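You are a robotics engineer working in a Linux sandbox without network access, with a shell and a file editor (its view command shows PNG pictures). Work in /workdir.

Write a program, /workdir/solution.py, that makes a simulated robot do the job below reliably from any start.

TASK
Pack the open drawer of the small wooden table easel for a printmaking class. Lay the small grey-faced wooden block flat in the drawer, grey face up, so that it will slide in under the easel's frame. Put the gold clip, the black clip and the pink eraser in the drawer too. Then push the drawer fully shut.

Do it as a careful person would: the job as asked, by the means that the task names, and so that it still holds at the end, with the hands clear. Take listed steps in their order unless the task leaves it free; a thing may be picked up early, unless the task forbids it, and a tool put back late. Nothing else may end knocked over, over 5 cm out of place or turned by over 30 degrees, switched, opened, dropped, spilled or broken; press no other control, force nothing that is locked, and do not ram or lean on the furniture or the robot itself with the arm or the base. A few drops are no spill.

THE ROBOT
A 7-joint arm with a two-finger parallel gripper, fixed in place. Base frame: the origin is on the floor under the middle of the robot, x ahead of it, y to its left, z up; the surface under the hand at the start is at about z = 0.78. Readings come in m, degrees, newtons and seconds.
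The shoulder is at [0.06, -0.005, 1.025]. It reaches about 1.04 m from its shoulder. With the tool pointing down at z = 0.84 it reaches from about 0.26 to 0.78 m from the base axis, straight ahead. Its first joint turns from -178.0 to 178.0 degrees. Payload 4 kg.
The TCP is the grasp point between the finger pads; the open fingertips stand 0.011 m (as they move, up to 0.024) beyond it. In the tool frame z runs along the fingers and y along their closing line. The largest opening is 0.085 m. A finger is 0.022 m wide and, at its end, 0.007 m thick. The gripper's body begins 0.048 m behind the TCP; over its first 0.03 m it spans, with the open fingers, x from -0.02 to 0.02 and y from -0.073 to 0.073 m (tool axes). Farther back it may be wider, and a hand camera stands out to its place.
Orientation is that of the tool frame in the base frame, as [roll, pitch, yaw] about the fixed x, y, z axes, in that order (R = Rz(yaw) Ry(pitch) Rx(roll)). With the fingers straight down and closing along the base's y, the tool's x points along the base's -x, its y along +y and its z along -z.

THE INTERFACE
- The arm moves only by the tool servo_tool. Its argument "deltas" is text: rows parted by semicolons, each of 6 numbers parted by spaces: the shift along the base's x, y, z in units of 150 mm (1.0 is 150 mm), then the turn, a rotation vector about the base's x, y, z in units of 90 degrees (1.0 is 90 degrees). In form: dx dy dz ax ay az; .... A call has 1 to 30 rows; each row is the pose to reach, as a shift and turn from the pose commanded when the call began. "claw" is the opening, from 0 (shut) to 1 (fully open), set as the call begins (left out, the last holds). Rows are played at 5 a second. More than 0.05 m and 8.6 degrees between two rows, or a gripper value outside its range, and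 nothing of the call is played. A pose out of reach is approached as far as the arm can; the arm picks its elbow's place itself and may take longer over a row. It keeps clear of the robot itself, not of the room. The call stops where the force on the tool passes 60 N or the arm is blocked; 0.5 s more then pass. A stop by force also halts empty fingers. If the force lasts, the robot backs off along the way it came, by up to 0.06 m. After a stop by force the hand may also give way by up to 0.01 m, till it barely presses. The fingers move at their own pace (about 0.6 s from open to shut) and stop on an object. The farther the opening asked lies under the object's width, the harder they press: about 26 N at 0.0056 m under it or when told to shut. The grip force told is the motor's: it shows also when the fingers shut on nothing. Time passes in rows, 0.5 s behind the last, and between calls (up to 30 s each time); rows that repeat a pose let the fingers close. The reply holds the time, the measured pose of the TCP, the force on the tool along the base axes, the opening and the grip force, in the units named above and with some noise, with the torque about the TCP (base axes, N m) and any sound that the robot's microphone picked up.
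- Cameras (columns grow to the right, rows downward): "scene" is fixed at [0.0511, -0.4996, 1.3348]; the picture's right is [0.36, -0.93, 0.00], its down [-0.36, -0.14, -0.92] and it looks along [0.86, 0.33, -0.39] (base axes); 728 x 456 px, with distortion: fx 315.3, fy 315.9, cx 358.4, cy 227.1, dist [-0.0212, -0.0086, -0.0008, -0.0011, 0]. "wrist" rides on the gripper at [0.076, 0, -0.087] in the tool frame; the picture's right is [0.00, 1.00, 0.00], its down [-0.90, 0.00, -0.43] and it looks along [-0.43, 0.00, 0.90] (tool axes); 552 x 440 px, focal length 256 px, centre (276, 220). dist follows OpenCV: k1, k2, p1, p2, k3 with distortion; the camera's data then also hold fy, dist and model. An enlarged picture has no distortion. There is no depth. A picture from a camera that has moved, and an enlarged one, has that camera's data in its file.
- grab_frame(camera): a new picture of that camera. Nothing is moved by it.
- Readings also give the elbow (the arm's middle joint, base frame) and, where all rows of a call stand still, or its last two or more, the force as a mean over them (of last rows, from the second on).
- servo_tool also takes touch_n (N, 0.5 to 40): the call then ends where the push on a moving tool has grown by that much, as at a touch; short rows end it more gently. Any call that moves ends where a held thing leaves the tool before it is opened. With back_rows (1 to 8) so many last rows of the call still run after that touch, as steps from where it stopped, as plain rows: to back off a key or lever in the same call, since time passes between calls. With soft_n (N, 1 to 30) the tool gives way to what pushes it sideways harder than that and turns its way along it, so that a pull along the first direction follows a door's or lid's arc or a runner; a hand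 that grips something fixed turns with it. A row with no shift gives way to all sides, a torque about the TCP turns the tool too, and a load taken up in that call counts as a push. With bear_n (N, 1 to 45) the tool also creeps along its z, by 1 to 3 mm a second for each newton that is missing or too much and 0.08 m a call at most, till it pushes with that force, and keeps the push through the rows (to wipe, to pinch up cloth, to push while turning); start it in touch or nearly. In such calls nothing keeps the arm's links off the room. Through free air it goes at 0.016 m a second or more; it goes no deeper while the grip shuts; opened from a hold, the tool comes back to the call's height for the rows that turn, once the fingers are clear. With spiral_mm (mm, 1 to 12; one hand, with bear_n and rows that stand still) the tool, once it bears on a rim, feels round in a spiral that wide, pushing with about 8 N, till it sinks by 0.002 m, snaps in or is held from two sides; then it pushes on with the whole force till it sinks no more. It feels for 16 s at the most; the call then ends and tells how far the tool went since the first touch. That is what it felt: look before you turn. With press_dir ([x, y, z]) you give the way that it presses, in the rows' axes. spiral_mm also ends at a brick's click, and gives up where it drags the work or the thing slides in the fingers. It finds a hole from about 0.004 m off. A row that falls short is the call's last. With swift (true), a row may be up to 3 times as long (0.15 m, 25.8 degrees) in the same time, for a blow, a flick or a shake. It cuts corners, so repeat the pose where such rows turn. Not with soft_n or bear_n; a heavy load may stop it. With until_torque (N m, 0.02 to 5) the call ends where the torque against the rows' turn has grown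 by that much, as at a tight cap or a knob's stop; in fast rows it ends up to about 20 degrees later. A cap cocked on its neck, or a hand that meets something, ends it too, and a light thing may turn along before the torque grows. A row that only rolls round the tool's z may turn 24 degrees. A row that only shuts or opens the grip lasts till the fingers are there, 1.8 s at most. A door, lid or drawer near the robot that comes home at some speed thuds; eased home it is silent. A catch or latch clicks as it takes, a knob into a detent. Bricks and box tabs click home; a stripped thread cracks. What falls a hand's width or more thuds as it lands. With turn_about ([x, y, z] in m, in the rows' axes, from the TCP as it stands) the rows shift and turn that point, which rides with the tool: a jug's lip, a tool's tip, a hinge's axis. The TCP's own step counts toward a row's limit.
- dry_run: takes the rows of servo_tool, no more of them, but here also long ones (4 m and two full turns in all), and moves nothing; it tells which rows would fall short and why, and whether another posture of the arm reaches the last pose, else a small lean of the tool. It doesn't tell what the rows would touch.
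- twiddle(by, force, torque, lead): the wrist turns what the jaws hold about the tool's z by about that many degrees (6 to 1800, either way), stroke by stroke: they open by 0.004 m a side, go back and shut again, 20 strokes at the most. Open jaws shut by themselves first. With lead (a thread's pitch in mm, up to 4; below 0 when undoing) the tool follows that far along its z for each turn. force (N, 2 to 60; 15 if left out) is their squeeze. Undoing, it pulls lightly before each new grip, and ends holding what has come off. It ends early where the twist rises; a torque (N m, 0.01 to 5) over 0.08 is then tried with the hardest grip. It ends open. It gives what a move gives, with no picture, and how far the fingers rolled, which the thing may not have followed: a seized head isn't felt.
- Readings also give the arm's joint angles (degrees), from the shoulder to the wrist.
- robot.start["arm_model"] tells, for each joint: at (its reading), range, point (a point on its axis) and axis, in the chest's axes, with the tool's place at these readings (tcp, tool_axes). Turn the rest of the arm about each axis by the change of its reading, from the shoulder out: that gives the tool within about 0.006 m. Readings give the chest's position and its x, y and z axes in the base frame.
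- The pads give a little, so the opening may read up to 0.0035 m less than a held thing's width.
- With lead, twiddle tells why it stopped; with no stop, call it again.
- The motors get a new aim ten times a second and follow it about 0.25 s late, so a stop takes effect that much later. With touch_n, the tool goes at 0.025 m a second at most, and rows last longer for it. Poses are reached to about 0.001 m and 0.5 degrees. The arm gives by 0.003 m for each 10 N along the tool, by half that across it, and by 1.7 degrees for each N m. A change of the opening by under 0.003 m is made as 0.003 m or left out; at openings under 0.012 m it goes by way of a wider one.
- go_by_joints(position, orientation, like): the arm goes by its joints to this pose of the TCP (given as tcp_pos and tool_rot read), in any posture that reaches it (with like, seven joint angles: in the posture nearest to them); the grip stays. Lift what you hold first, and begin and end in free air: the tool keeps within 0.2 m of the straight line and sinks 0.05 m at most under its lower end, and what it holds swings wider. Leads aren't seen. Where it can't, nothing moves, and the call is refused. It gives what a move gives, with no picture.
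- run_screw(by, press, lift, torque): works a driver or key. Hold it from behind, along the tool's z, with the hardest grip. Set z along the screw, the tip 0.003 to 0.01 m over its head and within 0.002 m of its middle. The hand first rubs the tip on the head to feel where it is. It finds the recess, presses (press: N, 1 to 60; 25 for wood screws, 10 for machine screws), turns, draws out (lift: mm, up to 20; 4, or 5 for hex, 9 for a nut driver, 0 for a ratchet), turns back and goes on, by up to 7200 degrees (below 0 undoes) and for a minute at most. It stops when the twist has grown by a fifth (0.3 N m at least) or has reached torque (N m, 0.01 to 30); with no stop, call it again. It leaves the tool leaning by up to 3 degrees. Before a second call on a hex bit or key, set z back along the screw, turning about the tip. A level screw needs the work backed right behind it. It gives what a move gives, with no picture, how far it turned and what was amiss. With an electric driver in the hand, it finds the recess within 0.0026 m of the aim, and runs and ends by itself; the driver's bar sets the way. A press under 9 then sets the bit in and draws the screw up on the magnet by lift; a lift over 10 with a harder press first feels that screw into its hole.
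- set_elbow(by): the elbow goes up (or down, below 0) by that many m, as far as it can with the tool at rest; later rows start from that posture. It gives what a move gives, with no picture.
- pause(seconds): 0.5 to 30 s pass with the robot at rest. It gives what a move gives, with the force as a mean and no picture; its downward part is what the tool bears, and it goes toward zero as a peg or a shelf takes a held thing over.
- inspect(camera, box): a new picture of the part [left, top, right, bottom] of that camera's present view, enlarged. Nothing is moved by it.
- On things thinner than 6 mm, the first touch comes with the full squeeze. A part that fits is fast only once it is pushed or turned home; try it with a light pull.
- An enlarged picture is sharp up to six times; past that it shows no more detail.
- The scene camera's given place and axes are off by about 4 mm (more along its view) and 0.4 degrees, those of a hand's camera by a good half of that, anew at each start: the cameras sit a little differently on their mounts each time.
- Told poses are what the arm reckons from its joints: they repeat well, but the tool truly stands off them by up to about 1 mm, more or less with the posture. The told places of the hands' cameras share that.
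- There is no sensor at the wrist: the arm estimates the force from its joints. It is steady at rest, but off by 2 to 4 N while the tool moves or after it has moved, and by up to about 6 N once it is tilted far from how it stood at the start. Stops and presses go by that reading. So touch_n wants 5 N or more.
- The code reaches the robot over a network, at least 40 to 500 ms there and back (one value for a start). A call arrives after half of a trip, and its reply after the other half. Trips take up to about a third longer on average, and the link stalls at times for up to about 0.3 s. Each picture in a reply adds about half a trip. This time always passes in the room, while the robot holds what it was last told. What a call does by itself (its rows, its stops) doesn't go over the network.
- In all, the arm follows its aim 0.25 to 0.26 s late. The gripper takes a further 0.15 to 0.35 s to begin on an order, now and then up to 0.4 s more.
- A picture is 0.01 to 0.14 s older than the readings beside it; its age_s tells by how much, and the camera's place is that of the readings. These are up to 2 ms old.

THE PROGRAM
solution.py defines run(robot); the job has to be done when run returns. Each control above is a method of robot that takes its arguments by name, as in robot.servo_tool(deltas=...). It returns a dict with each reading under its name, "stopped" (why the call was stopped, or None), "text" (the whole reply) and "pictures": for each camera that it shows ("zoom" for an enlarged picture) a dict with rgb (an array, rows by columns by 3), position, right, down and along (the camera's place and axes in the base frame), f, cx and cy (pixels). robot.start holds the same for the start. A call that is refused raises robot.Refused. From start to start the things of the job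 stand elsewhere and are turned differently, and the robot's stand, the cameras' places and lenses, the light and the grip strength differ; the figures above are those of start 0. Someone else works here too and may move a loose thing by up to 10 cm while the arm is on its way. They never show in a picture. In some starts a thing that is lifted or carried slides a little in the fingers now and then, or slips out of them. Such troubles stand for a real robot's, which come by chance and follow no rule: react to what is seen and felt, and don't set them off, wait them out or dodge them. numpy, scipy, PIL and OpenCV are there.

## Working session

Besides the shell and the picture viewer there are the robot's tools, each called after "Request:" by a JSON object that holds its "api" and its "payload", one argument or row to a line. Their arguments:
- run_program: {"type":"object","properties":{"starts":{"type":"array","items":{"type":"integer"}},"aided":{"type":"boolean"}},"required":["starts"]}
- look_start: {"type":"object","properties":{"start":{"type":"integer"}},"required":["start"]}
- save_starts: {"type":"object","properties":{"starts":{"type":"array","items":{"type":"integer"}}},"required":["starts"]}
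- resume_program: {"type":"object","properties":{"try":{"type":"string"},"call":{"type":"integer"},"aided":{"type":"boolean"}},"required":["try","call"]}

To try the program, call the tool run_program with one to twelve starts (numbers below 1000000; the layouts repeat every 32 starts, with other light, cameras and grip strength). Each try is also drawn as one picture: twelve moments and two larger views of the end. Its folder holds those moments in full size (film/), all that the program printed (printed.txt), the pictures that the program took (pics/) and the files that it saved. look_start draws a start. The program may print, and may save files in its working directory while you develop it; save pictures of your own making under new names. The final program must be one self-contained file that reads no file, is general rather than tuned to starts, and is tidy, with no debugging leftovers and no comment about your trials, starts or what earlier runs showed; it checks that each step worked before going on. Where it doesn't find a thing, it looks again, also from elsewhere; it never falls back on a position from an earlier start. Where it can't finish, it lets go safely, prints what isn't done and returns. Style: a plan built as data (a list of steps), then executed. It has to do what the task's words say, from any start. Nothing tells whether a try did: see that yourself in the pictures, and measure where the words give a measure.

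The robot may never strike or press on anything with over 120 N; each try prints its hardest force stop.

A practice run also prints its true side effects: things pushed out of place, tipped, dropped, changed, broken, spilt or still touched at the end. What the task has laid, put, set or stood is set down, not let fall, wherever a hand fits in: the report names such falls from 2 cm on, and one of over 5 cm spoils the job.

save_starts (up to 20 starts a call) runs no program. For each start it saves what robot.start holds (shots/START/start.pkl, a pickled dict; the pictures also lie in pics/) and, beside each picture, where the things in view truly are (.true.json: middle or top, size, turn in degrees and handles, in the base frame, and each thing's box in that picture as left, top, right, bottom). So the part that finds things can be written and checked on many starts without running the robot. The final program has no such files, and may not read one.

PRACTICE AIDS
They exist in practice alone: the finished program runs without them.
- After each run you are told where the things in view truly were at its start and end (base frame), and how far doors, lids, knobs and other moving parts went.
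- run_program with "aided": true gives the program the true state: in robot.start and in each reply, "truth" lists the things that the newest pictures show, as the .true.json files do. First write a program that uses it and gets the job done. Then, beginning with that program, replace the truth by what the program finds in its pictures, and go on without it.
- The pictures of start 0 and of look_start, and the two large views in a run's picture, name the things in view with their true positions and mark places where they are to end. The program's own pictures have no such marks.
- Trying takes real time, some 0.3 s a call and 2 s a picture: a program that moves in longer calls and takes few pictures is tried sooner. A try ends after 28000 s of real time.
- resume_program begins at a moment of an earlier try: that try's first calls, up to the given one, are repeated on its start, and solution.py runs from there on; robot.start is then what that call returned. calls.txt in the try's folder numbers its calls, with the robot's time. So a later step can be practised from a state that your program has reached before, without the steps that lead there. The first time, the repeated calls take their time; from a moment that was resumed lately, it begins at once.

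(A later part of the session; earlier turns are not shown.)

```bash
cd /workdir && cut -c1-210 runs/011_start7/log.txt | sed -n 20,400p
```

```text
  find gold clip ('(0.7586 -0.6793 0.7800 y177.0 s0.0)', 0.26) ([0.416, 0.65, 0.785], 22.0, 0) 0.7s
  find black clip ('(0.4166 0.0849 0.7800 y-62.9 s0.0)', 0.23) ([0.655, 0.262, 0.785], -19.0, 0) 0.7s
  find eraser ('(0.4582 -0.4684 0.7800 y121.7 s0.0)', 0.37) ([0.461, -0.47, 0.786], 121.0, 0) 0.4s
Done: find the things
   mv t=41 (0.5170 -0.0156 0.9800) err 0.1mm 0.2d w=0.0851 F=[-0.1, 0.3, -1.1] q=[42, 12, 52, 117, 156, -33, 25] 
   mv t=43 (0.7070 -0.0166 0.9500) err 0.3mm 0.1d w=0.0851 F=[-2.0, 0.3, -0.3] q=[20, 44, 45, 70, 143, -63, 24] 
  look 4 view_drawer
  view_drawer ('(0.7163 -0.0159 0.7800 y-0.2 s0.0)', True, [([[0.715, -0.015, 0.798]], 0.11)])
   mv t=46 (0.5163 -0.0160 0.9500) err 0.8mm 0.3d w=0.0851 F=[-0.7, -0.1, -2.0] q=[37, 21, 52, 110, 152, -44, 29] 
Done: measure the drawer
  choose_grasp (0.075, 0.085, array([180.,  25.,  -0.]))
   mv t=48 (0.5163 -0.0160 0.9500) err 0.5mm 0.2d w=0.0851 F=[-0.8, -0.2, -2.1] q=[37, 21, 52, 110, 152, -45, 29] 
   mv t=53 (0.3998 0.1159 0.9005 ) err 0.4mm 0.3d w=0.0851 F=[0.7, -0.5, -1.9] q=[92, 52, 90, 118, 144, -56, -51] 
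  look 5 spot_near
  spot block ('(0.4101 0.0964 0.7800 y116.6 s0.0)', 0.31) ([0.41, 0.096, 0.789], -63.0, 0)
   mv t=56 (0.3993 0.1181 0.8455 ) err 0.4mm 0.3d w=0.0851 F=[-0.9, -0.1, -1.2] q=[89, 56, 82, 121, 137, -49, -49] 
  look 6 spot_near
  spot block ('(0.4105 0.0963 0.7800 y116.9 s0.0)', 0.26) ([0.41, 0.096, 0.789], -63.0, 0)
   mv t=60 (0.3995 0.1180 0.8005 ) err 0.5mm 0.2d w=0.0851 F=[-1.1, -1.0, -2.4] q=[86, 60, 75, 123, 130, -43, -47] 
   mv t=62 (0.3995 0.1180 0.8005 ) err 0.5mm 0.1d w=0.0752 F=[-0.6, -0.5, -2.4] q=[86, 60, 75, 123, 130, -43, -47] 
  look 7 measure_hold
  measure_hold ('block', 'd=[1 1 1] tilt 0 (0)')
   mv t=65 (0.3995 0.1180 0.8409 ) err 0.4mm 0.1d w=0.0752 F=[-0.6, -0.3, -2.3] q=[88, 56, 81, 122, 137, -48, -49] 
   mv t=67 (0.5264 0.0447 0.8409 ) err 0.6mm 0.2d w=0.0752 F=[-1.0, 0.0, -2.4] q=[63, 62, 78, 102, 136, -57, -53] 
   mv t=70 (0.5264 0.0447 0.8409 ) err 0.2mm 0.2d w=0.0752 F=[0.2, 1.4, -2.3] q=[60, 45, 63, 118, 132, -27, -10] 
   mv t=72 (0.5264 0.0447 0.8409 ) err 0.2mm 0.1d w=0.0752 F=[-1.6, 0.7, -2.2] q=[18, 27, 14, 125, 131, -5, 41] 
   mv t=75 (0.5264 0.0447 0.8409 ) err 0.6mm 0.0d w=0.0752 F=[-0.7, -0.4, -1.6] q=[46, 36, 55, 126, 95, -27, 74] 
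  look 8 measure_hold
  measure_hold ('block', 'd=[1 0 0] tilt 0 (0)')
  choose_spot (array([0.078 , 0.    , 0.0184]), 'gap', 0.1103)
   mv t=78 (0.6170 -0.0156 0.8344) err 0.3mm 0.0d w=0.0752 F=[-0.7, 1.0, -1.9] q=[32, 45, 54, 110, 102, -36, 69] 
   mv t=85 (0.7635 -0.0160 0.8344) err 0.8mm 0.1d w=0.0752 F=[-0.7, 0.4, -0.5] q=[25, 59, 55, 78, 112, -49, 45] 
   mv t=87 (0.7880 -0.0161 0.8344) err 0.4mm 0.0d w=0.0752 F=[-1.4, 1.5, -1.7] q=[23, 62, 56, 72, 113, -51, 41] 
  look 9 measure_hold
  measure_hold ('block', 'd=[0 0 1] tilt 0 (0)')
   mv t=90 (0.7880 -0.0161 0.8109) err 1.1mm 0.1d w=0.0752 F=[-1.2, 1.0, -1.8] q=[23, 64, 55, 72, 110, -50, 42] 
   mv t=93 (0.7880 -0.0161 0.8109) err 0.4mm 0.1d w=0.0812 F=[-1.2, 1.4, -1.5] q=[23, 64, 55, 72, 110, -49, 43] 
   mv t=95 (0.7880 -0.0161 0.8409) err 0.2mm 0.1d w=0.0812 F=[-0.8, -0.3, -0.5] q=[24, 61, 57, 71, 113, -52, 40] 
   mv t=97 (0.7363 -0.0159 0.9500) err 1.1mm 0.2d w=0.0812 F=[0.0, 0.8, -1.7] q=[24, 54, 63, 62, 127, -74, 29] 
  look 10 view_drawer
  view_drawer ('(0.7165 -0.0154 0.7800 y-0.3 s0.0)', True, [([[0.715, -0.015, 0.798]], 0.11)])
  spot block ('(0.8134 -0.0174 0.7910 y179.8 s0.0)', 0.4) ([0.812, -0.017, 0.8], 0.0, 0)
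   mv t=100 (0.5165 -0.0148 0.9500) err 1.4mm 0.2d w=0.0812 F=[0.0, 1.3, -1.2] q=[50, 31, 76, 110, 135, -54, 46] 
Done: lay the block flat in the drawer
  choose_grasp (0.0236, 0.055, array([180.,  25.,   0.]))
   mv t=102 (0.5165 -0.0148 0.9500) err 1.1mm 0.2d w=0.0553 F=[0.0, 1.4, -1.2] q=[50, 31, 76, 110, 135, -54, 45] 
   mv t=106 (0.4057 0.6303 0.9109 ) err 0.6mm 0.3d w=0.0553 F=[0.1, -0.7, 0.5] q=[70, 61, 52, 50, 111, -82, 85] 
  look 11 spot_near
  spot gold clip ('(0.4184 0.6494 0.7800 y-67.1 s0.0)', 0.37) ([0.416, 0.65, 0.785], 22.0, 0)
   mv t=108 (0.4169 0.6529 0.8559 ) err 0.7mm 0.3d w=0.0553 F=[-0.7, 1.4, -0.7] q=[68, 66, 51, 47, 109, -78, 84] 
  look 12 spot_near
  spot gold clip ('(0.4183 0.6489 0.7800 y-67.1 s0.0)', 0.42) ([0.416, 0.65, 0.785], 22.0, 0)
   mv t=112 (0.4169 0.6523 0.8109 ) err 0.6mm 0.3d w=0.0553 F=[0.3, -0.1, -0.7] q=[68, 69, 49, 49, 108, -74, 87] 
   mv t=115 (0.4169 0.6523 0.8109 ) err 0.5mm 0.3d w=0.0239 F=[0.4, 0.0, -0.6] q=[68, 69, 49, 49, 108, -74, 87] 
  look 13 measure_hold
  measure_hold ('gold clip', 'd=[ 2 -1  0] tilt 0 (0)')
   mv t=117 (0.4120 0.6435 0.8511 ) err 0.4mm 0.3d w=0.0239 F=[-0.2, 0.3, -1.8] q=[70, 66, 51, 51, 108, -77, 87] 
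   mv t=123 (0.5271 0.1056 0.8511 ) err 0.8mm 0.1d w=0.0239 F=[-1.0, 0.3, -1.6] q=[39, 46, 64, 113, 104, -69, 127] 
   mv t=125 (0.5271 0.1056 0.8511 ) err 0.4mm 0.2d w=0.0239 F=[-1.2, -0.9, 0.0] q=[52, 46, 71, 122, 94, -57, 101] 
   mv t=127 (0.5271 0.1056 0.8511 ) err 0.6mm 0.2d w=0.0000 F=[-0.3, 1.1, -1.3] q=[66, 50, 78, 123, 96, -46, 60] NOT stopped in row 6: the held thing left the tool; the commanded pose is now the measured one
   mv t=128 (0.5273 0.1056 0.8517 ) err 0.1mm 0.1d w=0.0000 F=[-0.4, 0.2, -0.8] q=[66, 50, 78, 123, 96, -46, 60] 
The gold clip slipped out of the fingers; trying again
   mv t=130 (0.5273 0.1056 0.8800 ) err 0.6mm 0.1d w=0.0000 F=[-1.6, 1.4, -2.1] q=[68, 47, 82, 122, 103, -46, 54] 
   mv t=132 (0.5273 0.1056 0.8800 ) err 0.6mm 0.1d w=0.0851 F=[-1.6, 1.3, -2.1] q=[68, 47, 82, 122, 103, -46, 54] 
   mv t=136 (0.5039 0.1013 1.0000 ) err 0.5mm 0.2d w=0.0851 F=[-0.6, 0.2, -1.2] q=[49, 29, 57, 89, 155, -76, 24] 
  look 14 spot_near
  find gold clip ('(0.5407 0.1070 0.7800 y-174.6 s0.0)', 0.29) ([0.538, 0.108, 0.785], -84.0, 0) 0.3s
  spot gold clip ('(0.5407 0.1070 0.7800 y-174.6 s0.0)', 0.29) ([0.538, 0.108, 0.785], -84.0, 0)
  choose_grasp (0.0236, 0.055, array([180.,  25.,  -0.]))
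   mv t=140 (0.5039 0.1013 1.0000 ) err 0.3mm 0.2d w=0.0553 F=[-0.6, 0.4, -1.3] q=[49, 29, 57, 89, 155, -76, 24] 
   mv t=143 (0.5444 0.1073 0.9109 ) err 0.3mm 0.3d w=0.0553 F=[-0.2, 1.8, -0.5] q=[54, 28, 55, 117, 130, -28, 38] 
  look 15 spot_near
  spot gold clip ('(0.5376 0.1077 0.7800 y-174.6 s0.0)', 0.49) ([0.538, 0.108, 0.785], -84.0, 0)
   mv t=146 (0.5413 0.1081 0.8559 ) err 0.5mm 0.2d w=0.0553 F=[-1.0, 1.1, -0.6] q=[45, 31, 41, 121, 116, -19, 51] 
  look 16 spot_near
  spot gold clip ('(0.5401 0.1079 0.7800 y-174.6 s0.0)', 0.46) ([0.538, 0.108, 0.785], -84.0, 0)
   mv t=150 (0.5438 0.1083 0.8109 ) err 1.1mm 0.2d w=0.0553 F=[-0.7, 0.3, -0.8] q=[32, 35, 23, 122, 95, -8, 73] 
   mv t=152 (0.5438 0.1083 0.8109 ) err 0.9mm 0.2d w=0.0239 F=[-0.4, 0.3, 0.0] q=[32, 35, 23, 122, 95, -9, 73] 
  look 17 measure_hold
  measure_hold ('gold clip', 'd=[-3  0  0] tilt 0 (0)')
   mv t=155 (0.5438 0.1083 0.8512 ) err 0.2mm 0.2d w=0.0239 F=[0.2, 0.9, -1.3] q=[43, 32, 39, 120, 116, -18, 52] 
   mv t=157 (0.5271 0.1056 0.8512 ) err 0.5mm 0.2d w=0.0239 F=[-0.2, 1.1, -2.0] q=[42, 30, 37, 123, 114, -16, 55] 
   mv t=158 (0.5271 0.1056 0.8511 ) err 0.4mm 0.3d w=0.0239 F=[-0.4, -0.2, -1.0] q=[45, 30, 40, 123, 115, -16, 50] 
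   mv t=159 (0.5271 0.1056 0.8511 ) err 0.3mm 0.1d w=0.0239 F=[-1.6, -0.2, -1.2] q=[48, 32, 43, 123, 116, -16, 45] 
  look 18 measure_hold
  measure_hold ('gold clip', 'd=[-2 -1 -1] tilt 0 (0)')
  choose_spot (array([0.066 , 0.07  , 0.0202]), 'gap', 0.11)
   mv t=163 (0.6686 -0.0051 0.8491) err 0.7mm 0.2d w=0.0239 F=[-0.1, 0.8, -0.6] q=[25, 44, 42, 99, 120, -33, 50] 
   mv t=170 (0.7726 0.0359 0.8491 ) err 0.2mm 0.1d w=0.0236 F=[-0.2, 0.2, -1.4] q=[26, 56, 47, 75, 125, -44, 31] 
   mv t=172 (0.7727 0.0543 0.8491 ) err 0.2mm 0.1d w=0.0236 F=[-0.3, -0.5, -1.7] q=[28, 56, 47, 74, 126, -44, 29] 
  look 19 measure_hold
  measure_hold ('gold clip', 'd=[-3 -1  0] tilt 0 (0)')
   mv t=176 (0.7727 0.0543 0.8211 ) err 0.8mm 0.2d w=0.0236 F=[-0.4, -0.1, 2.4] q=[27, 58, 45, 75, 124, -42, 31] 
   mv t=178 (0.7727 0.0543 0.8211 ) err 0.3mm 0.3d w=0.0295 F=[-1.3, 0.4, -0.3] q=[27, 58, 45, 75, 124, -42, 31] 
   mv t=180 (0.7727 0.0543 0.8511 ) err 0.4mm 0.3d w=0.0295 F=[-1.1, -0.1, -0.4] q=[28, 56, 47, 74, 126, -45, 29] 
   mv t=182 (0.7365 -0.0155 0.9500) err 0.7mm 0.1d w=0.0295 F=[-0.3, -0.2, -1.0] q=[20, 50, 52, 62, 136, -70, 25] 
  look 20 view_drawer
  view_drawer ('(0.7165 -0.0154 0.7800 y-0.2 s0.0)', True, [([[0.715, -0.015, 0.798]], 0.11)])
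  spot gold clip ('(0.7676 0.0539 0.7910 y178.5 s0.0)', 0.29) ([0.767, 0.054, 0.796], -91.0, 0)
   mv t=185 (0.5165 -0.0148 0.9500) err 0.8mm 0.0d w=0.0295 F=[-0.5, 0.8, -0.2] q=[43, 24, 62, 110, 145, -48, 35] 
Done: put the gold clip in the drawer
  choose_grasp (0.0236, 0.055, array([180.,  25.,   0.]))
   mv t=187 (0.5165 -0.0148 0.9500) err 0.7mm 0.1d w=0.0556 F=[-0.7, 0.6, -0.1] q=[43, 24, 62, 110, 145, -48, 35] 
   mv t=191 (0.6392 0.2571 0.9109 ) err 0.0mm 0.3d w=0.0556 F=[-0.4, -0.3, 0.2] q=[41, 50, 54, 79, 113, -72, 94] 
  look 21 spot_near
  spot black clip ('(0.6558 0.2617 0.7800 y-109.3 s0.0)', 0.56) ([0.655, 0.262, 0.785], -19.0, 0)
   mv t=194 (0.6570 0.2652 0.8559 ) err 0.5mm 0.3d w=0.0556 F=[0.4, 0.4, -0.6] q=[39, 55, 51, 77, 109, -68, 96] 
  look 22 spot_near
  spot black clip ('(0.6559 0.2613 0.7800 y-108.7 s0.0)', 0.54) ([0.655, 0.262, 0.785], -19.0, 0)
   mv t=198 (0.6572 0.2649 0.8109 ) err 0.5mm 0.2d w=0.0556 F=[-1.7, 0.2, -0.6] q=[39, 59, 49, 79, 106, -66, 101] 
   mv t=200 (0.6572 0.2649 0.8109 ) err 0.5mm 0.2d w=0.0239 F=[-1.5, 0.5, -0.4] q=[39, 59, 49, 79, 106, -66, 101] 
  look 23 measure_hold
  measure_hold ('black clip', 'd=[ 1 -1  0] tilt 0 (0)')
   mv t=203 (0.6501 0.2618 0.8513 ) err 0.2mm 0.2d w=0.0239 F=[-1.1, 0.3, -1.2] q=[39, 55, 51, 79, 109, -68, 98] 
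   mv t=205 (0.5268 0.1052 0.8513 ) err 65.9mm 7.3d w=0.0000 F=[-0.7, 0.3, -1.0] q=[42, 42, 54, 111, 107, -60, 119] NOT stopped in row 9: the held thing left the tool; the commanded pose is now the measured one
   mv t=207 (0.5263 0.1711 0.8513 ) err 0.1mm 0.2d w=0.0000 F=[-0.5, 0.1, -0.6] q=[42, 42, 54, 111, 107, -60, 119] 
The black clip slipped out of the fingers; trying again
   mv t=209 (0.5263 0.1711 0.8800 ) err 0.9mm 0.2d w=0.0000 F=[-1.2, 0.1, -1.9] q=[43, 39, 56, 109, 112, -61, 115] 
   mv t=211 (0.5263 0.1711 0.8800 ) err 0.6mm 0.2d w=0.0851 F=[-1.3, 0.2, -1.8] q=[43, 39, 56, 109, 112, -61, 115] 
   mv t=217 (0.5061 0.1610 1.0000 ) err 0.6mm 0.2d w=0.0851 F=[-0.2, -0.8, -0.9] q=[53, 31, 54, 85, 154, -77, 23] 
  look 24 spot_near
  find black clip ('(0.5350 0.2407 0.7800 y-115.3 s0.0)', 0.45) ([0.534, 0.241, 0.785], -24.0, 0) 0.4s
  spot black clip ('(0.5350 0.2407 0.7800 y-115.3 s0.0)', 0.45) ([0.534, 0.241, 0.785], -24.0, 0)
  choose_grasp (0.0236, 0.055, array([180.,  25.,  -0.]))
   mv t=220 (0.5061 0.1610 1.0000 ) err 0.5mm 0.3d w=0.0553 F=[-0.2, -0.8, -1.0] q=[53, 31, 54, 85, 154, -77, 23] 
   mv t=225 (0.5327 0.2421 0.9109 ) err 0.4mm 0.5d w=0.0553 F=[0.1, -0.8, -0.5] q=[50, 35, 51, 104, 118, -56, 95] 
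  look 25 spot_near
  spot black clip ('(0.5350 0.2402 0.7800 y-114.1 s0.0)', 0.53) ([0.534, 0.241, 0.785], -24.0, 0)
   mv t=228 (0.5366 0.2436 0.8559 ) err 0.6mm 0.1d w=0.0553 F=[0.3, -1.0, -0.4] q=[47, 41, 47, 106, 110, -52, 105] 
  look 26 spot_near
  spot black clip ('(0.5344 0.2399 0.7800 y-114.7 s0.0)', 0.53) ([0.534, 0.241, 0.785], -24.0, 0)
   mv t=232 (0.5360 0.2433 0.8109 ) err 0.5mm 0.2d w=0.0553 F=[0.1, 0.1, -1.2] q=[44, 45, 42, 108, 103, -49, 112] 
   mv t=234 (0.5360 0.2433 0.8109 ) err 0.4mm 0.2d w=0.0239 F=[-0.1, -0.1, -1.1] q=[44, 45, 42, 108, 103, -49, 112] 
  look 27 measure_hold
  measure_hold ('black clip', 'd=[0 0 0] tilt 0 (0)')
   mv t=237 (0.5344 0.2426 0.8507 ) err 0.5mm 0.2d w=0.0239 F=[-0.5, 0.0, -0.9] q=[46, 41, 46, 107, 109, -51, 106] 
   mv t=239 (0.5268 0.1052 0.8507 ) err 0.5mm 0.2d w=0.0239 F=[-0.7, 0.9, -1.7] q=[35, 37, 51, 117, 106, -51, 114] 
   mv t=241 (0.5268 0.1052 0.8507 ) err 0.7mm 0.3d w=0.0239 F=[-1.3, 0.9, -1.4] q=[47, 36, 55, 124, 97, -38, 93] 
   mv t=243 (0.5268 0.1052 0.8507 ) err 0.5mm 0.3d w=0.0000 F=[0.4, 0.0, -1.6] q=[60, 39, 62, 124, 102, -29, 57] NOT stopped in row 5: the held thing left the tool; the commanded pose is now the measured one
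   mv t=245 (0.5269 0.1056 0.8510 ) err 0.2mm 0.1d w=0.0000 F=[0.5, 0.1, -1.6] q=[59, 39, 62, 124, 102, -29, 58] 
The black clip slipped out of the fingers; trying again
   mv t=246 (0.5269 0.1056 0.8800 ) err 1.0mm 0.1d w=0.0000 F=[0.9, 0.9, -1.4] q=[63, 36, 67, 122, 111, -32, 49] 
   mv t=249 (0.5269 0.1056 0.8800 ) err 0.7mm 0.1d w=0.0851 F=[1.0, 1.1, -1.5] q=[63, 36, 67, 122, 111, -32, 49] 
   mv t=252 (0.5036 0.1011 1.0000 ) err 0.6mm 0.3d w=0.0851 F=[0.2, 0.0, -1.3] q=[49, 29, 57, 89, 155, -76, 24] 
  look 28 spot_near
  find black clip ('(0.5494 0.1102 0.7800 y-172.8 s0.0)', 0.47) ([0.548, 0.111, 0.785], -83.0, 0) 0.2s
  spot black clip ('(0.5494 0.1102 0.7800 y-172.8 s0.0)', 0.47) ([0.548, 0.111, 0.785], -83.0, 0)
  choose_grasp (0.0236, 0.055, array([180.,  25.,  -0.]))
   mv t=256 (0.5036 0.1011 1.0000 ) err 0.4mm 0.2d w=0.0553 F=[0.3, 0.1, -1.1] q=[49, 29, 57, 89, 155, -76, 24] 
   mv t=259 (0.5525 0.1105 0.9109 ) err 0.3mm 0.3d w=0.0553 F=[-2.5, 1.5, -1.0] q=[53, 29, 54, 115, 130, -30, 40] 
  look 29 spot_near
  spot black clip ('(0.5480 0.1113 0.7800 y-173.4 s0.0)', 0.52) ([0.548, 0.111, 0.785], -83.0, 0)
   mv t=261 (0.5518 0.1117 0.8559 ) err 0.4mm 0.2d w=0.0553 F=[-0.9, 0.7, -1.9] q=[44, 32, 41, 119, 117, -20, 52] 
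  look 30 spot_near
  spot black clip ('(0.5481 0.1110 0.7800 y-173.4 s0.0)', 0.54) ([0.548, 0.111, 0.785], -83.0, 0)
   mv t=265 (0.5518 0.1115 0.8109 ) err 0.3mm 0.2d w=0.0553 F=[-0.6, -1.1, -0.7] q=[34, 36, 26, 120, 98, -12, 71] 
   mv t=268 (0.5518 0.1115 0.8109 ) err 0.2mm 0.1d w=0.0239 F=[-0.8, -1.1, -0.6] q=[34, 36, 26, 120, 98, -12, 71] 
  look 31 measure_hold
  measure_hold ('black clip', 'd=[0 0 0] tilt 0 (0)')
   mv t=270 (0.5516 0.1114 0.8512 ) err 0.5mm 0.1d w=0.0239 F=[-0.5, -0.3, -1.4] q=[43, 33, 40, 119, 116, -20, 53] 
   mv t=272 (0.5268 0.1052 0.8512 ) err 0.4mm 0.1d w=0.0239 F=[0.1, 1.8, -0.7] q=[42, 30, 37, 124, 112, -16, 57] 
   mv t=274 (0.5268 0.1052 0.8511 ) err 0.7mm 0.3d w=0.0239 F=[0.4, 1.0, -0.3] q=[45, 30, 40, 123, 114, -16, 52] 
   mv t=275 (0.5268 0.1052 0.8511 ) err 0.6mm 0.2d w=0.0239 F=[0.5, 0.7, -1.0] q=[48, 32, 43, 123, 115, -16, 46] 
  look 32 measure_hold
  measure_hold ('black clip', 'd=[0 0 0] tilt 0 (0)')
  choose_spot (array([ 0.066 , -0.074 ,  0.0202]), 'gap', 0.11)
   mv t=279 (0.6692 -0.0252 0.8516) err 0.4mm 0.2d w=0.0239 F=[-0.4, 1.4, -1.8] q=[23, 43, 42, 99, 119, -34, 53] 
   mv t=286 (0.7722 -0.0698 0.8516) err 0.8mm 0.4d w=0.0239 F=[-0.9, 1.3, 1.1] q=[14, 55, 44, 74, 123, -46, 43] 
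   mv t=288 (0.7721 -0.0895 0.8516) err 0.3mm 0.2d w=0.0239 F=[-0.2, 0.6, -2.1] q=[12, 55, 44, 73, 123, -47, 45] 
  look 33 measure_hold
  measure_hold ('black clip', 'd=[  4   0 -10] tilt 21 (0)')
   mv t=291 (0.7721 -0.0895 0.8211) err 17.2mm 0.3d w=0.0239 F=[0.2, 0.3, -0.7] q=[12, 56, 43, 73, 122, -46, 46] NOT stopped in row 9: the force on the tool changed by as much as was asked; the commanded pose n
   mv t=292 (0.7729 -0.0896 0.8383) err 1.2mm 0.0d w=0.0239 F=[-0.4, 0.0, -1.4] q=[12, 56, 43, 74, 122, -45, 46] 
The black clip met something on its way down; trying again
   mv t=300 (0.7037 -0.0253 0.8517) err 9.4mm 0.8d w=0.0239 F=[0.7, 0.2, 7.6] q=[22, 46, 43, 92, 122, -37, 48] NOT
   mv t=301 (0.7037 -0.0253 0.8517) err 9.4mm 0.8d w=0.0239 F=[0.9, 0.0, 7.9] q=[22, 46, 43, 91, 122, -37, 48] NOT
The way out of the drawer was blocked
   mv t=304 (0.6641 -0.0252 0.8517) err 1.4mm 0.2d w=0.0239 F=[0.4, -0.1, -1.6] q=[23, 42, 41, 100, 120, -33, 53] 
   mv t=306 (0.6642 -0.0252 0.8512) err 1.5mm 0.2d w=0.0239 F=[0.5, -0.1, -1.6] q=[23, 42, 41, 100, 120, -33, 53] 
   mv t=308 (0.5363 -0.0149 0.8511) err 1.1mm 0.4d w=0.0239 F=[-0.7, 0.2, -0.4] q=[23, 29, 34, 124, 109, -18, 71] 
   mv t=311 (0.5363 -0.0149 0.8101) err 17.8mm 0.1d w=0.0239 F=[-0.2, 0.1, -0.4] q=[17, 31, 26, 125, 93, -15, 87] NOT stopped in row 11: the force on the tool changed by as much as was asked; the commanded pose
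   mv t=313 (0.5351 -0.0152 0.8279) err 0.4mm 0.1d w=0.0239 F=[-0.2, 0.3, -0.5] q=[17, 31, 26, 125, 93, -15, 87] 
   mv t=315 (0.5351 -0.0152 0.8279) err 0.4mm 0.1d w=0.0301 F=[-0.2, 0.4, -0.2] q=[17, 31, 26, 125, 93, -15, 87] 
   mv t=317 (0.5351 -0.0152 0.8579) err 0.6mm 0.0d w=0.0301 F=[-1.0, -0.2, -2.3] q=[23, 28, 34, 124, 111, -18, 69] 
   mv t=319 (0.5351 -0.0152 0.8800) err 1.6mm 0.1d w=0.0301 F=[-0.8, 1.1, -2.1] q=[28, 26, 41, 123, 120, -22, 60] 
   mv t=322 (0.5351 -0.0152 0.8800) err 1.2mm 0.0d w=0.0851 F=[-0.9, 1.1, -2.1] q=[28, 26, 41, 123, 120, -22, 60] 
   mv t=326 (0.5116 -0.0144 1.0000) err 0.7mm 0.2d w=0.0851 F=[0.3, -0.2, -1.7] q=[33, 28, 54, 89, 157, -75, 22] 
  look 34 spot_near
  find black clip ('(0.5647 -0.0156 0.7800 y0.6 s0.0)', 0.38) ([0.565, -0.015, 0.789], -89.0, 160) 1.5s
  spot black clip ('(0.5647 -0.0156 0.7800 y0.6 s0.0)', 0.38) ([0.565, -0.015, 0.789], -89.0, 160)
  choose_grasp (0.0236, 0.055, array([180.,  25., 180.]))
   mv t=330 (0.5116 -0.0144 1.0000) err 0.5mm 0.2d w=0.0553 F=[0.4, -0.2, -1.7] q=[33, 28, 54, 89, 157, -75, 22] 
   mv t=333 (0.5405 -0.0158 0.9109) err 0.4mm 0.3d w=0.0553 F=[-0.3, -0.2, -1.3] q=[36, 25, 53, 120, 124, -30, 56] 
  look 35 spot_near
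  spot black clip ('(0.5659 -0.0148 0.7800 y0.6 s0.0)', 0.43) ([0.565, -0.015, 0.789], -89.0, 160)
   mv t=336 (0.5417 -0.0151 0.8559) err 0.3mm 0.3d w=0.0553 F=[-0.7, 0.2, -0.8] q=[26, 30, 40, 123, 107, -22, 73] 
  look 36 spot_near
  spot black clip ('(0.5654 -0.0151 0.7800 y0.6 s0.0)', 0.43) ([0.565, -0.015, 0.789], -89.0, 160)
   mv t=340 (0.5412 -0.0153 0.8109) err 0.7mm 0.3d w=0.0553 F=[-1.1, 0.3, 0.0] q=[21, 36, 33, 125, 84, -20, 96] 
   mv t=342 (0.5412 -0.0153 0.8109) err 0.5mm 0.3d w=0.0239 F=[-0.8, 0.4, -0.1] q=[21, 36, 33, 125, 84, -20, 96] 
  look 37 measure_hold
  measure_hold ('black clip', 'd=[ 1 -1  4] tilt 160 (0)')
   mv t=345 (0.5412 -0.0153 0.8509) err 0.5mm 0.3d w=0.0239 F=[0.5, 0.2, -1.1] q=[24, 30, 37, 123, 105, -21, 75] 
   mv t=347 (0.5265 -0.0148 0.8509) err 0.6mm 0.1d w=0.0239 F=[-0.5, 1.1, -0.8] q=[24, 28, 36, 126, 104, -19, 77] 
   mv t=348 (0.5265 -0.0148 0.8508) err 0.6mm 0.2d w=0.0239 F=[-1.1, 0.6, -0.9] q=[24, 28, 36, 126, 104, -19, 76] 
   mv t=349 (0.5265 -0.0148 0.8508) err 0.6mm 0.3d w=0.0239 F=[-1.1, 0.5, -1.0] q=[24, 28, 36, 126, 104, -19, 76] 
   mv t=351 (0.5265 -0.0148 0.8508) err 0.6mm 0.4d w=0.0239 F=[0.0, 1.0, -1.3] q=[36, 34, 54, 126, 98, -30, 81] 
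  look 38 measure_hold
  measure_hold ('black clip', 'd=[0 0 4] tilt 160 (0)')
  choose_spot (array([ 0.066 , -0.072 ,  0.0199]), 'gap', 0.11)
   mv t=354 (0.6413 -0.0252 0.8513) err 0.4mm 0.3d w=0.0239 F=[-1.4, 0.3, -1.4] q=[30, 45, 54, 105, 107, -39, 63] 
   mv t=361 (0.7722 -0.0398 0.8513) err 0.3mm 0.4d w=0.0239 F=[-0.2, 1.3, -2.4] q=[22, 58, 55, 75, 113, -52, 45] 
   mv t=364 (0.7720 -0.0875 0.8513) err 0.6mm 0.3d w=0.0239 F=[-1.1, 0.9, -1.5] q=[16, 59, 54, 74, 113, -53, 49] 
  look 39 measure_hold
  measure_hold ('black clip', 'd=[ 0 -1  4] tilt 158 (0)')
   mv t=368 (0.7720 -0.0875 0.8208) err 2.2mm 0.4d w=0.0239 F=[-1.1, -0.4, 2.9] q=[16, 60, 52, 75, 110, -49, 52] 
   mv t=371 (0.7720 -0.0875 0.8208) err 0.6mm 0.3d w=0.0301 F=[-0.8, -0.2, -2.1] q=[16, 61, 52, 75, 111, -49, 51] 
   mv t=373 (0.7720 -0.0875 0.8508) err 0.6mm 0.3d w=0.0301 F=[-0.6, -0.3, -1.1] q=[17, 58, 54, 74, 113, -52, 48] 
   mv t=375 (0.7365 -0.0154 0.9500) err 0.6mm 0.1d w=0.0301 F=[-1.3, 0.3, -3.0] q=[24, 54, 63, 62, 127, -74, 29] 
  look 40 view_drawer
  view_drawer ('(0.7068 -0.0151 0.7800 y-0.2 s0.0)', True, [([[0.705, -0.015, 0.798]], 0.12)])
  spot black clip ('(0.7961 -0.0866 0.7910 y3.5 s0.0)', 0.26) ([0.797, -0.088, 0.8], -90.0, 160)
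   mv t=378 (0.5068 -0.0148 0.9500) err 0.4mm 0.1d w=0.0301 F=[-0.6, -0.4, -1.5] q=[51, 30, 76, 112, 136, -53, 45] 
Done: put the black clip in the drawer
  choose_grasp (0.05, 0.075, array([180.,  25., -90.]))
   mv t=381 (0.5068 -0.0148 0.9500) err 0.4mm 0.1d w=0.0756 F=[-0.6, -0.4, -1.6] q=[50, 30, 76, 112, 136, -53, 45] 
   mv t=388 (0.4562 -0.4528 0.9062) err 0.6mm 0.0d w=0.0756 F=[0.0, -1.5, -1.3] q=[-17, 61, 56, 55, 158, -83, -91] 
  look 41 spot_near
  find eraser ('(0.4619 -0.4692 0.7800 y121.0 s0.0)', 0.22) ([0.461, -0.47, 0.786], 121.0, 0) 0.2s
  spot eraser ('(0.4619 -0.4692 0.7800 y121.0 s0.0)', 0.22) ([0.461, -0.47, 0.786], 121.0, 0)
   mv t=391 (0.4696 -0.4645 0.8512) err 0.1mm 0.2d w=0.0756 F=[0.2, -0.5, -1.3] q=[-18, 67, 59, 53, 152, -81, -91] 
  look 42 spot_near
  find eraser ('(0.4621 -0.4699 0.7800 y-58.9 s0.0)', 0.21) ([0.461, -0.47, 0.786], 121.0, 0) 0.2s
  spot eraser ('(0.4621 -0.4699 0.7800 y-58.9 s0.0)', 0.21) ([0.461, -0.47, 0.786], 121.0, 0)
   mv t=395 (0.4698 -0.4653 0.8062) err 0.5mm 0.2d w=0.0756 F=[0.4, -0.4, 0.1] q=[-17, 71, 58, 55, 150, -77, -92] 
   mv t=398 (0.4698 -0.4653 0.8062) err 1.0mm 0.2d w=0.0464 F=[0.4, -0.1, 2.5] q=[-17, 71, 59, 55, 150, -77, -92] 
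  look 43 measure_hold
  measure_hold ('eraser', 'd=[2 0 1] tilt 0 (0)')
   mv t=401 (0.4657 -0.4606 0.8472) err 0.4mm 0.3d w=0.0464 F=[-0.1, -0.8, -2.0] q=[-16, 67, 60, 56, 151, -80, -90] 
   mv t=404 (0.5164 -0.1346 0.8472) err 0.5mm 0.1d w=0.0464 F=[-0.6, -0.1, -0.6] q=[30, 54, 59, 91, 158, -61, -89] 
   mv t=407 (0.5164 -0.1346 0.8472) err 0.3mm 0.1d w=0.0464 F=[0.8, 0.9, -2.5] q=[31, 38, 50, 117, 153, -21, -26] 
   mv t=410 (0.5164 -0.1346 0.8472) err 0.1mm 0.4d w=0.0464 F=[-0.5, 1.4, -1.6] q=[-32, 28, -12, 122, 151, -8, 50] 
   mv t=414 (0.5164 -0.1346 0.8472) err 0.5mm 0.3d w=0.0464 F=[-0.2, -0.5, -0.6] q=[16, 36, 55, 124, 97, -40, 97] 
  look 44 measure_hold
  measure_hold ('eraser', 'd=[ 1 -1  1] tilt 0 (0)')
  choose_spot (array([0.03 , 0.   , 0.019]), 'gap', 0.1198)
   mv t=418 (0.6617 -0.0150 0.8477) err 0.3mm 0.0d w=0.0464 F=[-0.7, 0.2, -1.0] q=[31, 48, 55, 101, 108, -41, 59] 
   mv t=422 (0.7278 -0.0152 0.8477) err 0.2mm 0.0d w=0.0464 F=[-1.7, 0.6, -1.6] q=[28, 54, 55, 86, 112, -46, 49] 
  look 45 measure_hold
  measure_hold ('eraser', 'd=[1 0 1] tilt 0 (0)')
   mv t=426 (0.7278 -0.0152 0.8172) err 1.0mm 0.1d w=0.0464 F=[-0.5, 1.1, 0.8] q=[27, 57, 54, 87, 108, -44, 52] 
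   mv t=428 (0.7278 -0.0152 0.8172) err 0.5mm 0.1d w=0.0563 F=[-0.2, 0.6, -1.1] q=[27, 57, 53, 87, 108, -44, 52] 
   mv t=430 (0.7278 -0.0152 0.8472) err 0.5mm 0.1d w=0.0563 F=[-0.4, 0.6, -1.9] q=[28, 54, 56, 86, 112, -47, 49] 
   mv t=432 (0.7268 -0.0152 0.9500) err 0.7mm 0.2d w=0.0563 F=[0.6, 0.7, -1.6] q=[24, 52, 62, 65, 128, -73, 30] 
  look 46 view_drawer
  view_drawer ('(0.7068 -0.0153 0.7800 y-0.3 s0.0)', True, [([[0.705, -0.015, 0.798]], 0.12)])
  spot eraser ('(0.7384 -0.0159 0.7910 y-90.2 s0.0)', 0.45) ([0.738, -0.016, 0.797], -90.0, 0)
   mv t=435 (0.5068 -0.0140 0.9500) err 0.4mm 0.2d w=0.0563 F=[0.0, 0.8, -1.6] q=[50, 30, 76, 112, 136, -53, 45] 
Done: put the eraser in the drawer
   mv t=437 (0.5068 -0.0143 0.9400) err 0.5mm 0.2d w=0.0563 F=[-0.6, -0.4, -1.1] q=[41, 16, 54, 123, 142, -27, 40] 
   mv t=440 (0.7268 -0.0154 0.9500) err 0.7mm 0.2d w=0.0563 F=[-0.6, 0.9, -0.7] q=[20, 48, 48, 64, 139, -67, 25] 
  look 47 view_drawer
  view_drawer ('(0.7065 -0.0153 0.7800 y-0.3 s0.0)', True, [([[0.705, -0.015, 0.798]], 0.12)])
  spot block ('(0.8074 -0.0179 0.7910 y-179.6 s0.0)', 0.39) ([0.808, -0.017, 0.8], 1.0, 0)
  spot gold clip ('(0.7581 0.0539 0.7910 y179.7 s0.0)', 0.28) ([0.757, 0.054, 0.796], -91.0, 0)
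  find black clip ('(0.7957 -0.0872 0.7910 y3.0 s0.0)', 0.23) ([0.797, -0.088, 0.8], -90.0, 160) 1.9s
  spot black clip ('(0.7958 -0.0871 0.7910 y3.5 s0.0)', 0.23) ([0.797, -0.088, 0.8], -90.0, 160)
  spot eraser ('(0.7384 -0.0159 0.7910 y-90.2 s0.0)', 0.45) ([0.738, -0.016, 0.797], -90.0, 0)
   mv t=445 (0.5065 -0.0143 0.9500) err 0.7mm 0.2d w=0.0563 F=[0.6, -0.8, -1.0] q=[42, 22, 58, 112, 149, -46, 32] 
Done: check that everything is in the drawer
   mv t=447 (0.5065 -0.0143 0.9000) err 0.3mm 0.2d w=0.0563 F=[-1.4, 0.0, -0.8] q=[39, 23, 54, 126, 121, -26, 60] 
   mv t=450 (0.5065 -0.0143 0.9000) err 0.4mm 0.1d w=0.0000 F=[-1.5, 0.1, -0.8] q=[39, 23, 54, 126, 121, -26, 60] 
   mv t=452 (0.6344 -0.0150 0.8475) err 0.5mm 0.1d w=0.0000 F=[0.2, 2.2, -1.9] q=[30, 43, 47, 123, 52, -35, 118] 
   mv t=456 (0.6679 -0.0151 0.8103) err 0.4mm 0.1d w=0.0000 F=[-0.1, -0.2, -1.5] q=[28, 51, 45, 117, 48, -36, 117] 
   mv t=462 (0.7869 -0.0158 0.8103) err 0.7mm 0.1d w=0.0000 F=[-4.6, 2.6, -2.1] q=[18, 55, 33, 92, 71, -23, 94] 
   mv t=464 (0.7909 -0.0158 0.8103) err 0.9mm 0.1d w=0.0000 F=[-4.0, 2.5, -2.0] q=[18, 55, 33, 91, 72, -22, 93] 
   mv t=469 (0.8099 -0.0159 0.8103) err 9.0mm 0.1d w=0.0000 F=[-1.5, 1.5, -1.7] q=[16, 56, 32, 89, 76, -21, 88] NOT heard: thud stopped in row 20: the force on the tool changed by as much as was asked; the comm
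   mv t=470 (0.7709 -0.0157 0.8101) err 0.8mm 0.1d w=0.0000 F=[-0.5, -0.1, -3.1] q=[19, 54, 34, 95, 67, -24, 98] 
   mv t=472 (0.7109 -0.0154 0.8901) err 0.3mm 0.1d w=0.0000 F=[0.1, 0.6, -1.6] q=[21, 39, 34, 106, 77, -20, 95] 
  push 0.0019663335805980564
   mv t=475 (0.7109 -0.0154 0.8901) err 0.5mm 0.1d w=0.0851 F=[0.1, 0.8, -1.5] q=[21, 39, 34, 106, 77, -20, 95] 
   mv t=478 (0.7565 -0.0160 0.9000) err 0.5mm 0.2d w=0.0851 F=[0.3, 0.1, -0.4] q=[17, 54, 46, 60, 138, -65, 24] 
  look 48 shut
   mv t=480 (0.6270 -0.0153 0.9200) err 0.3mm 0.1d w=0.0851 F=[0.0, 1.1, -1.8] q=[28, 38, 48, 91, 141, -52, 33] 
  shut -0.00028594653874558507
Done: push the drawer shut
```

```bash
cd /workdir && python3 lg.py 011_start7 31,32,33,37 1.3 raw; for r in 6 8 14; do echo == $r; grep -E "NOT|REFUSED|FALLBACK|measure_hold|thud|elsewhere|choose_grasp" runs/011_start$r/log.txt | cut -c1-200; done
```

```text
== 6
  choose_grasp None
== 8
  choose_grasp (0.075, 0.085, array([180.,  25., 180.]))
The block lies elsewhere than expected; trying again
  choose_grasp (0.075, 0.085, array([180.,  25., 180.]))
The block lies elsewhere than expected; trying again
  choose_grasp (0.075, 0.085, array([180.,  25., 180.]))
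  look 9 measure_hold
  measure_hold ('block', 'd=[0 1 1] tilt 0 (0)')
  look 10 measure_hold
  measure_hold ('block', 'd=[1 1 1] tilt 0 (0)')
  look 11 measure_hold
  measure_hold ('block', 'd=[0 0 0] tilt 0 (0)')
  choose_grasp (0.0236, 0.055, array([180.,  25., 180.]))
  look 15 measure_hold
  measure_hold ('gold clip', 'd=[1 0 0] tilt 0 (0)')
  look 16 measure_hold
  measure_hold ('gold clip', 'd=[1 0 0] tilt 0 (0)')
  look 17 measure_hold
  measure_hold ('gold clip', 'd=[ 1  1 -1] tilt 0 (0)')
  choose_grasp (0.0236, 0.055, array([180.,  25.,   0.]))
  look 21 measure_hold
  measure_hold ('black clip', 'd=[1 0 0] tilt 0 (0)')
  look 22 measure_hold
  measure_hold ('black clip', 'd=[1 0 0] tilt 0 (0)')
  look 23 measure_hold
  measure_hold ('black clip', 'd=[1 1 0] tilt 0 (0)')
  choose_grasp (0.05, 0.075, array([180.,  25.,  90.]))
  look 27 measure_hold
  measure_hold ('eraser', 'd=[2 0 1] tilt 0 (0)')
  look 28 measure_hold
  measure_hold ('eraser', 'd=[1 0 0] tilt 0 (0)')
  look 29 measure_hold
  measure_hold ('eraser', 'd=[1 0 0] tilt 0 (0)')
   mv t=246 (0.8104 -0.0161 0.8103) err 9.3mm 0.2d w=0.0000 F=[0.2, 2.5, 0.2] q=[17, 56, 33, 89, 76, -22, 88] NOT stopped in row 21: the force on the tool changed by as much as was asked; the commande
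== 14
  choose_grasp (0.075, 0.085, array([180.,  25., 180.]))
  look 6 measure_hold
  measure_hold ('block', 'd=[-2  0  1] tilt 0 (0)')
  look 7 measure_hold
  measure_hold ('block', 'd=[-2  0  0] tilt 0 (0)')
  look 8 measure_hold
  measure_hold ('block', 'd=[-2  1  0] tilt 0 (0)')
  choose_grasp (0.0236, 0.055, array([180.,  25.,  -0.]))
  look 12 measure_hold
  measure_hold ('gold clip', 'd=[-1  0  0] tilt 0 (0)')
  look 13 measure_hold
  measure_hold ('gold clip', 'd=[-1  0 -1] tilt 0 (0)')
  look 14 measure_hold
  measure_hold ('gold clip', 'd=[-1  0 -1] tilt 0 (0)')
  choose_grasp (0.0236, 0.055, array([180.,  25.,  -0.]))
The black clip lies elsewhere than expected; trying again
  choose_grasp (0.0236, 0.055, array([180.,  25., 180.]))
  look 20 measure_hold
  measure_hold ('black clip', 'd=[-1  0  0] tilt 0 (0)')
  look 21 measure_hold
  measure_hold ('black clip', 'd=[-1  0 -1] tilt 0 (0)')
  look 22 measure_hold
  measure_hold ('black clip', 'd=[-1  0 -1] tilt 0 (0)')
  choose_grasp (0.05, 0.075, array([180.,  25.,  90.]))
The eraser lies elsewhere than expected; trying again
  choose_grasp (0.05, 0.075, array([180.,  25.,  90.]))
  look 27 measure_hold
  measure_hold ('eraser', 'd=[0 0 1] tilt 0 (0)')
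  look 28 measure_hold
  measure_hold ('eraser', 'd=[0 0 1] tilt 0 (0)')
  look 29 measure_hold
  measure_hold ('eraser', 'd=[1 1 1] tilt 0 (0)')
   mv t=290 (0.8603 0.0342 0.8103 ) err 9.3mm 0.4d w=0.0000 F=[-4.4, 0.7, 2.3] q=[-13, 62, -33, 74, -93, -24, -69] NOT stopped in row 22: the force on the tool changed by as much as was asked; the com
```

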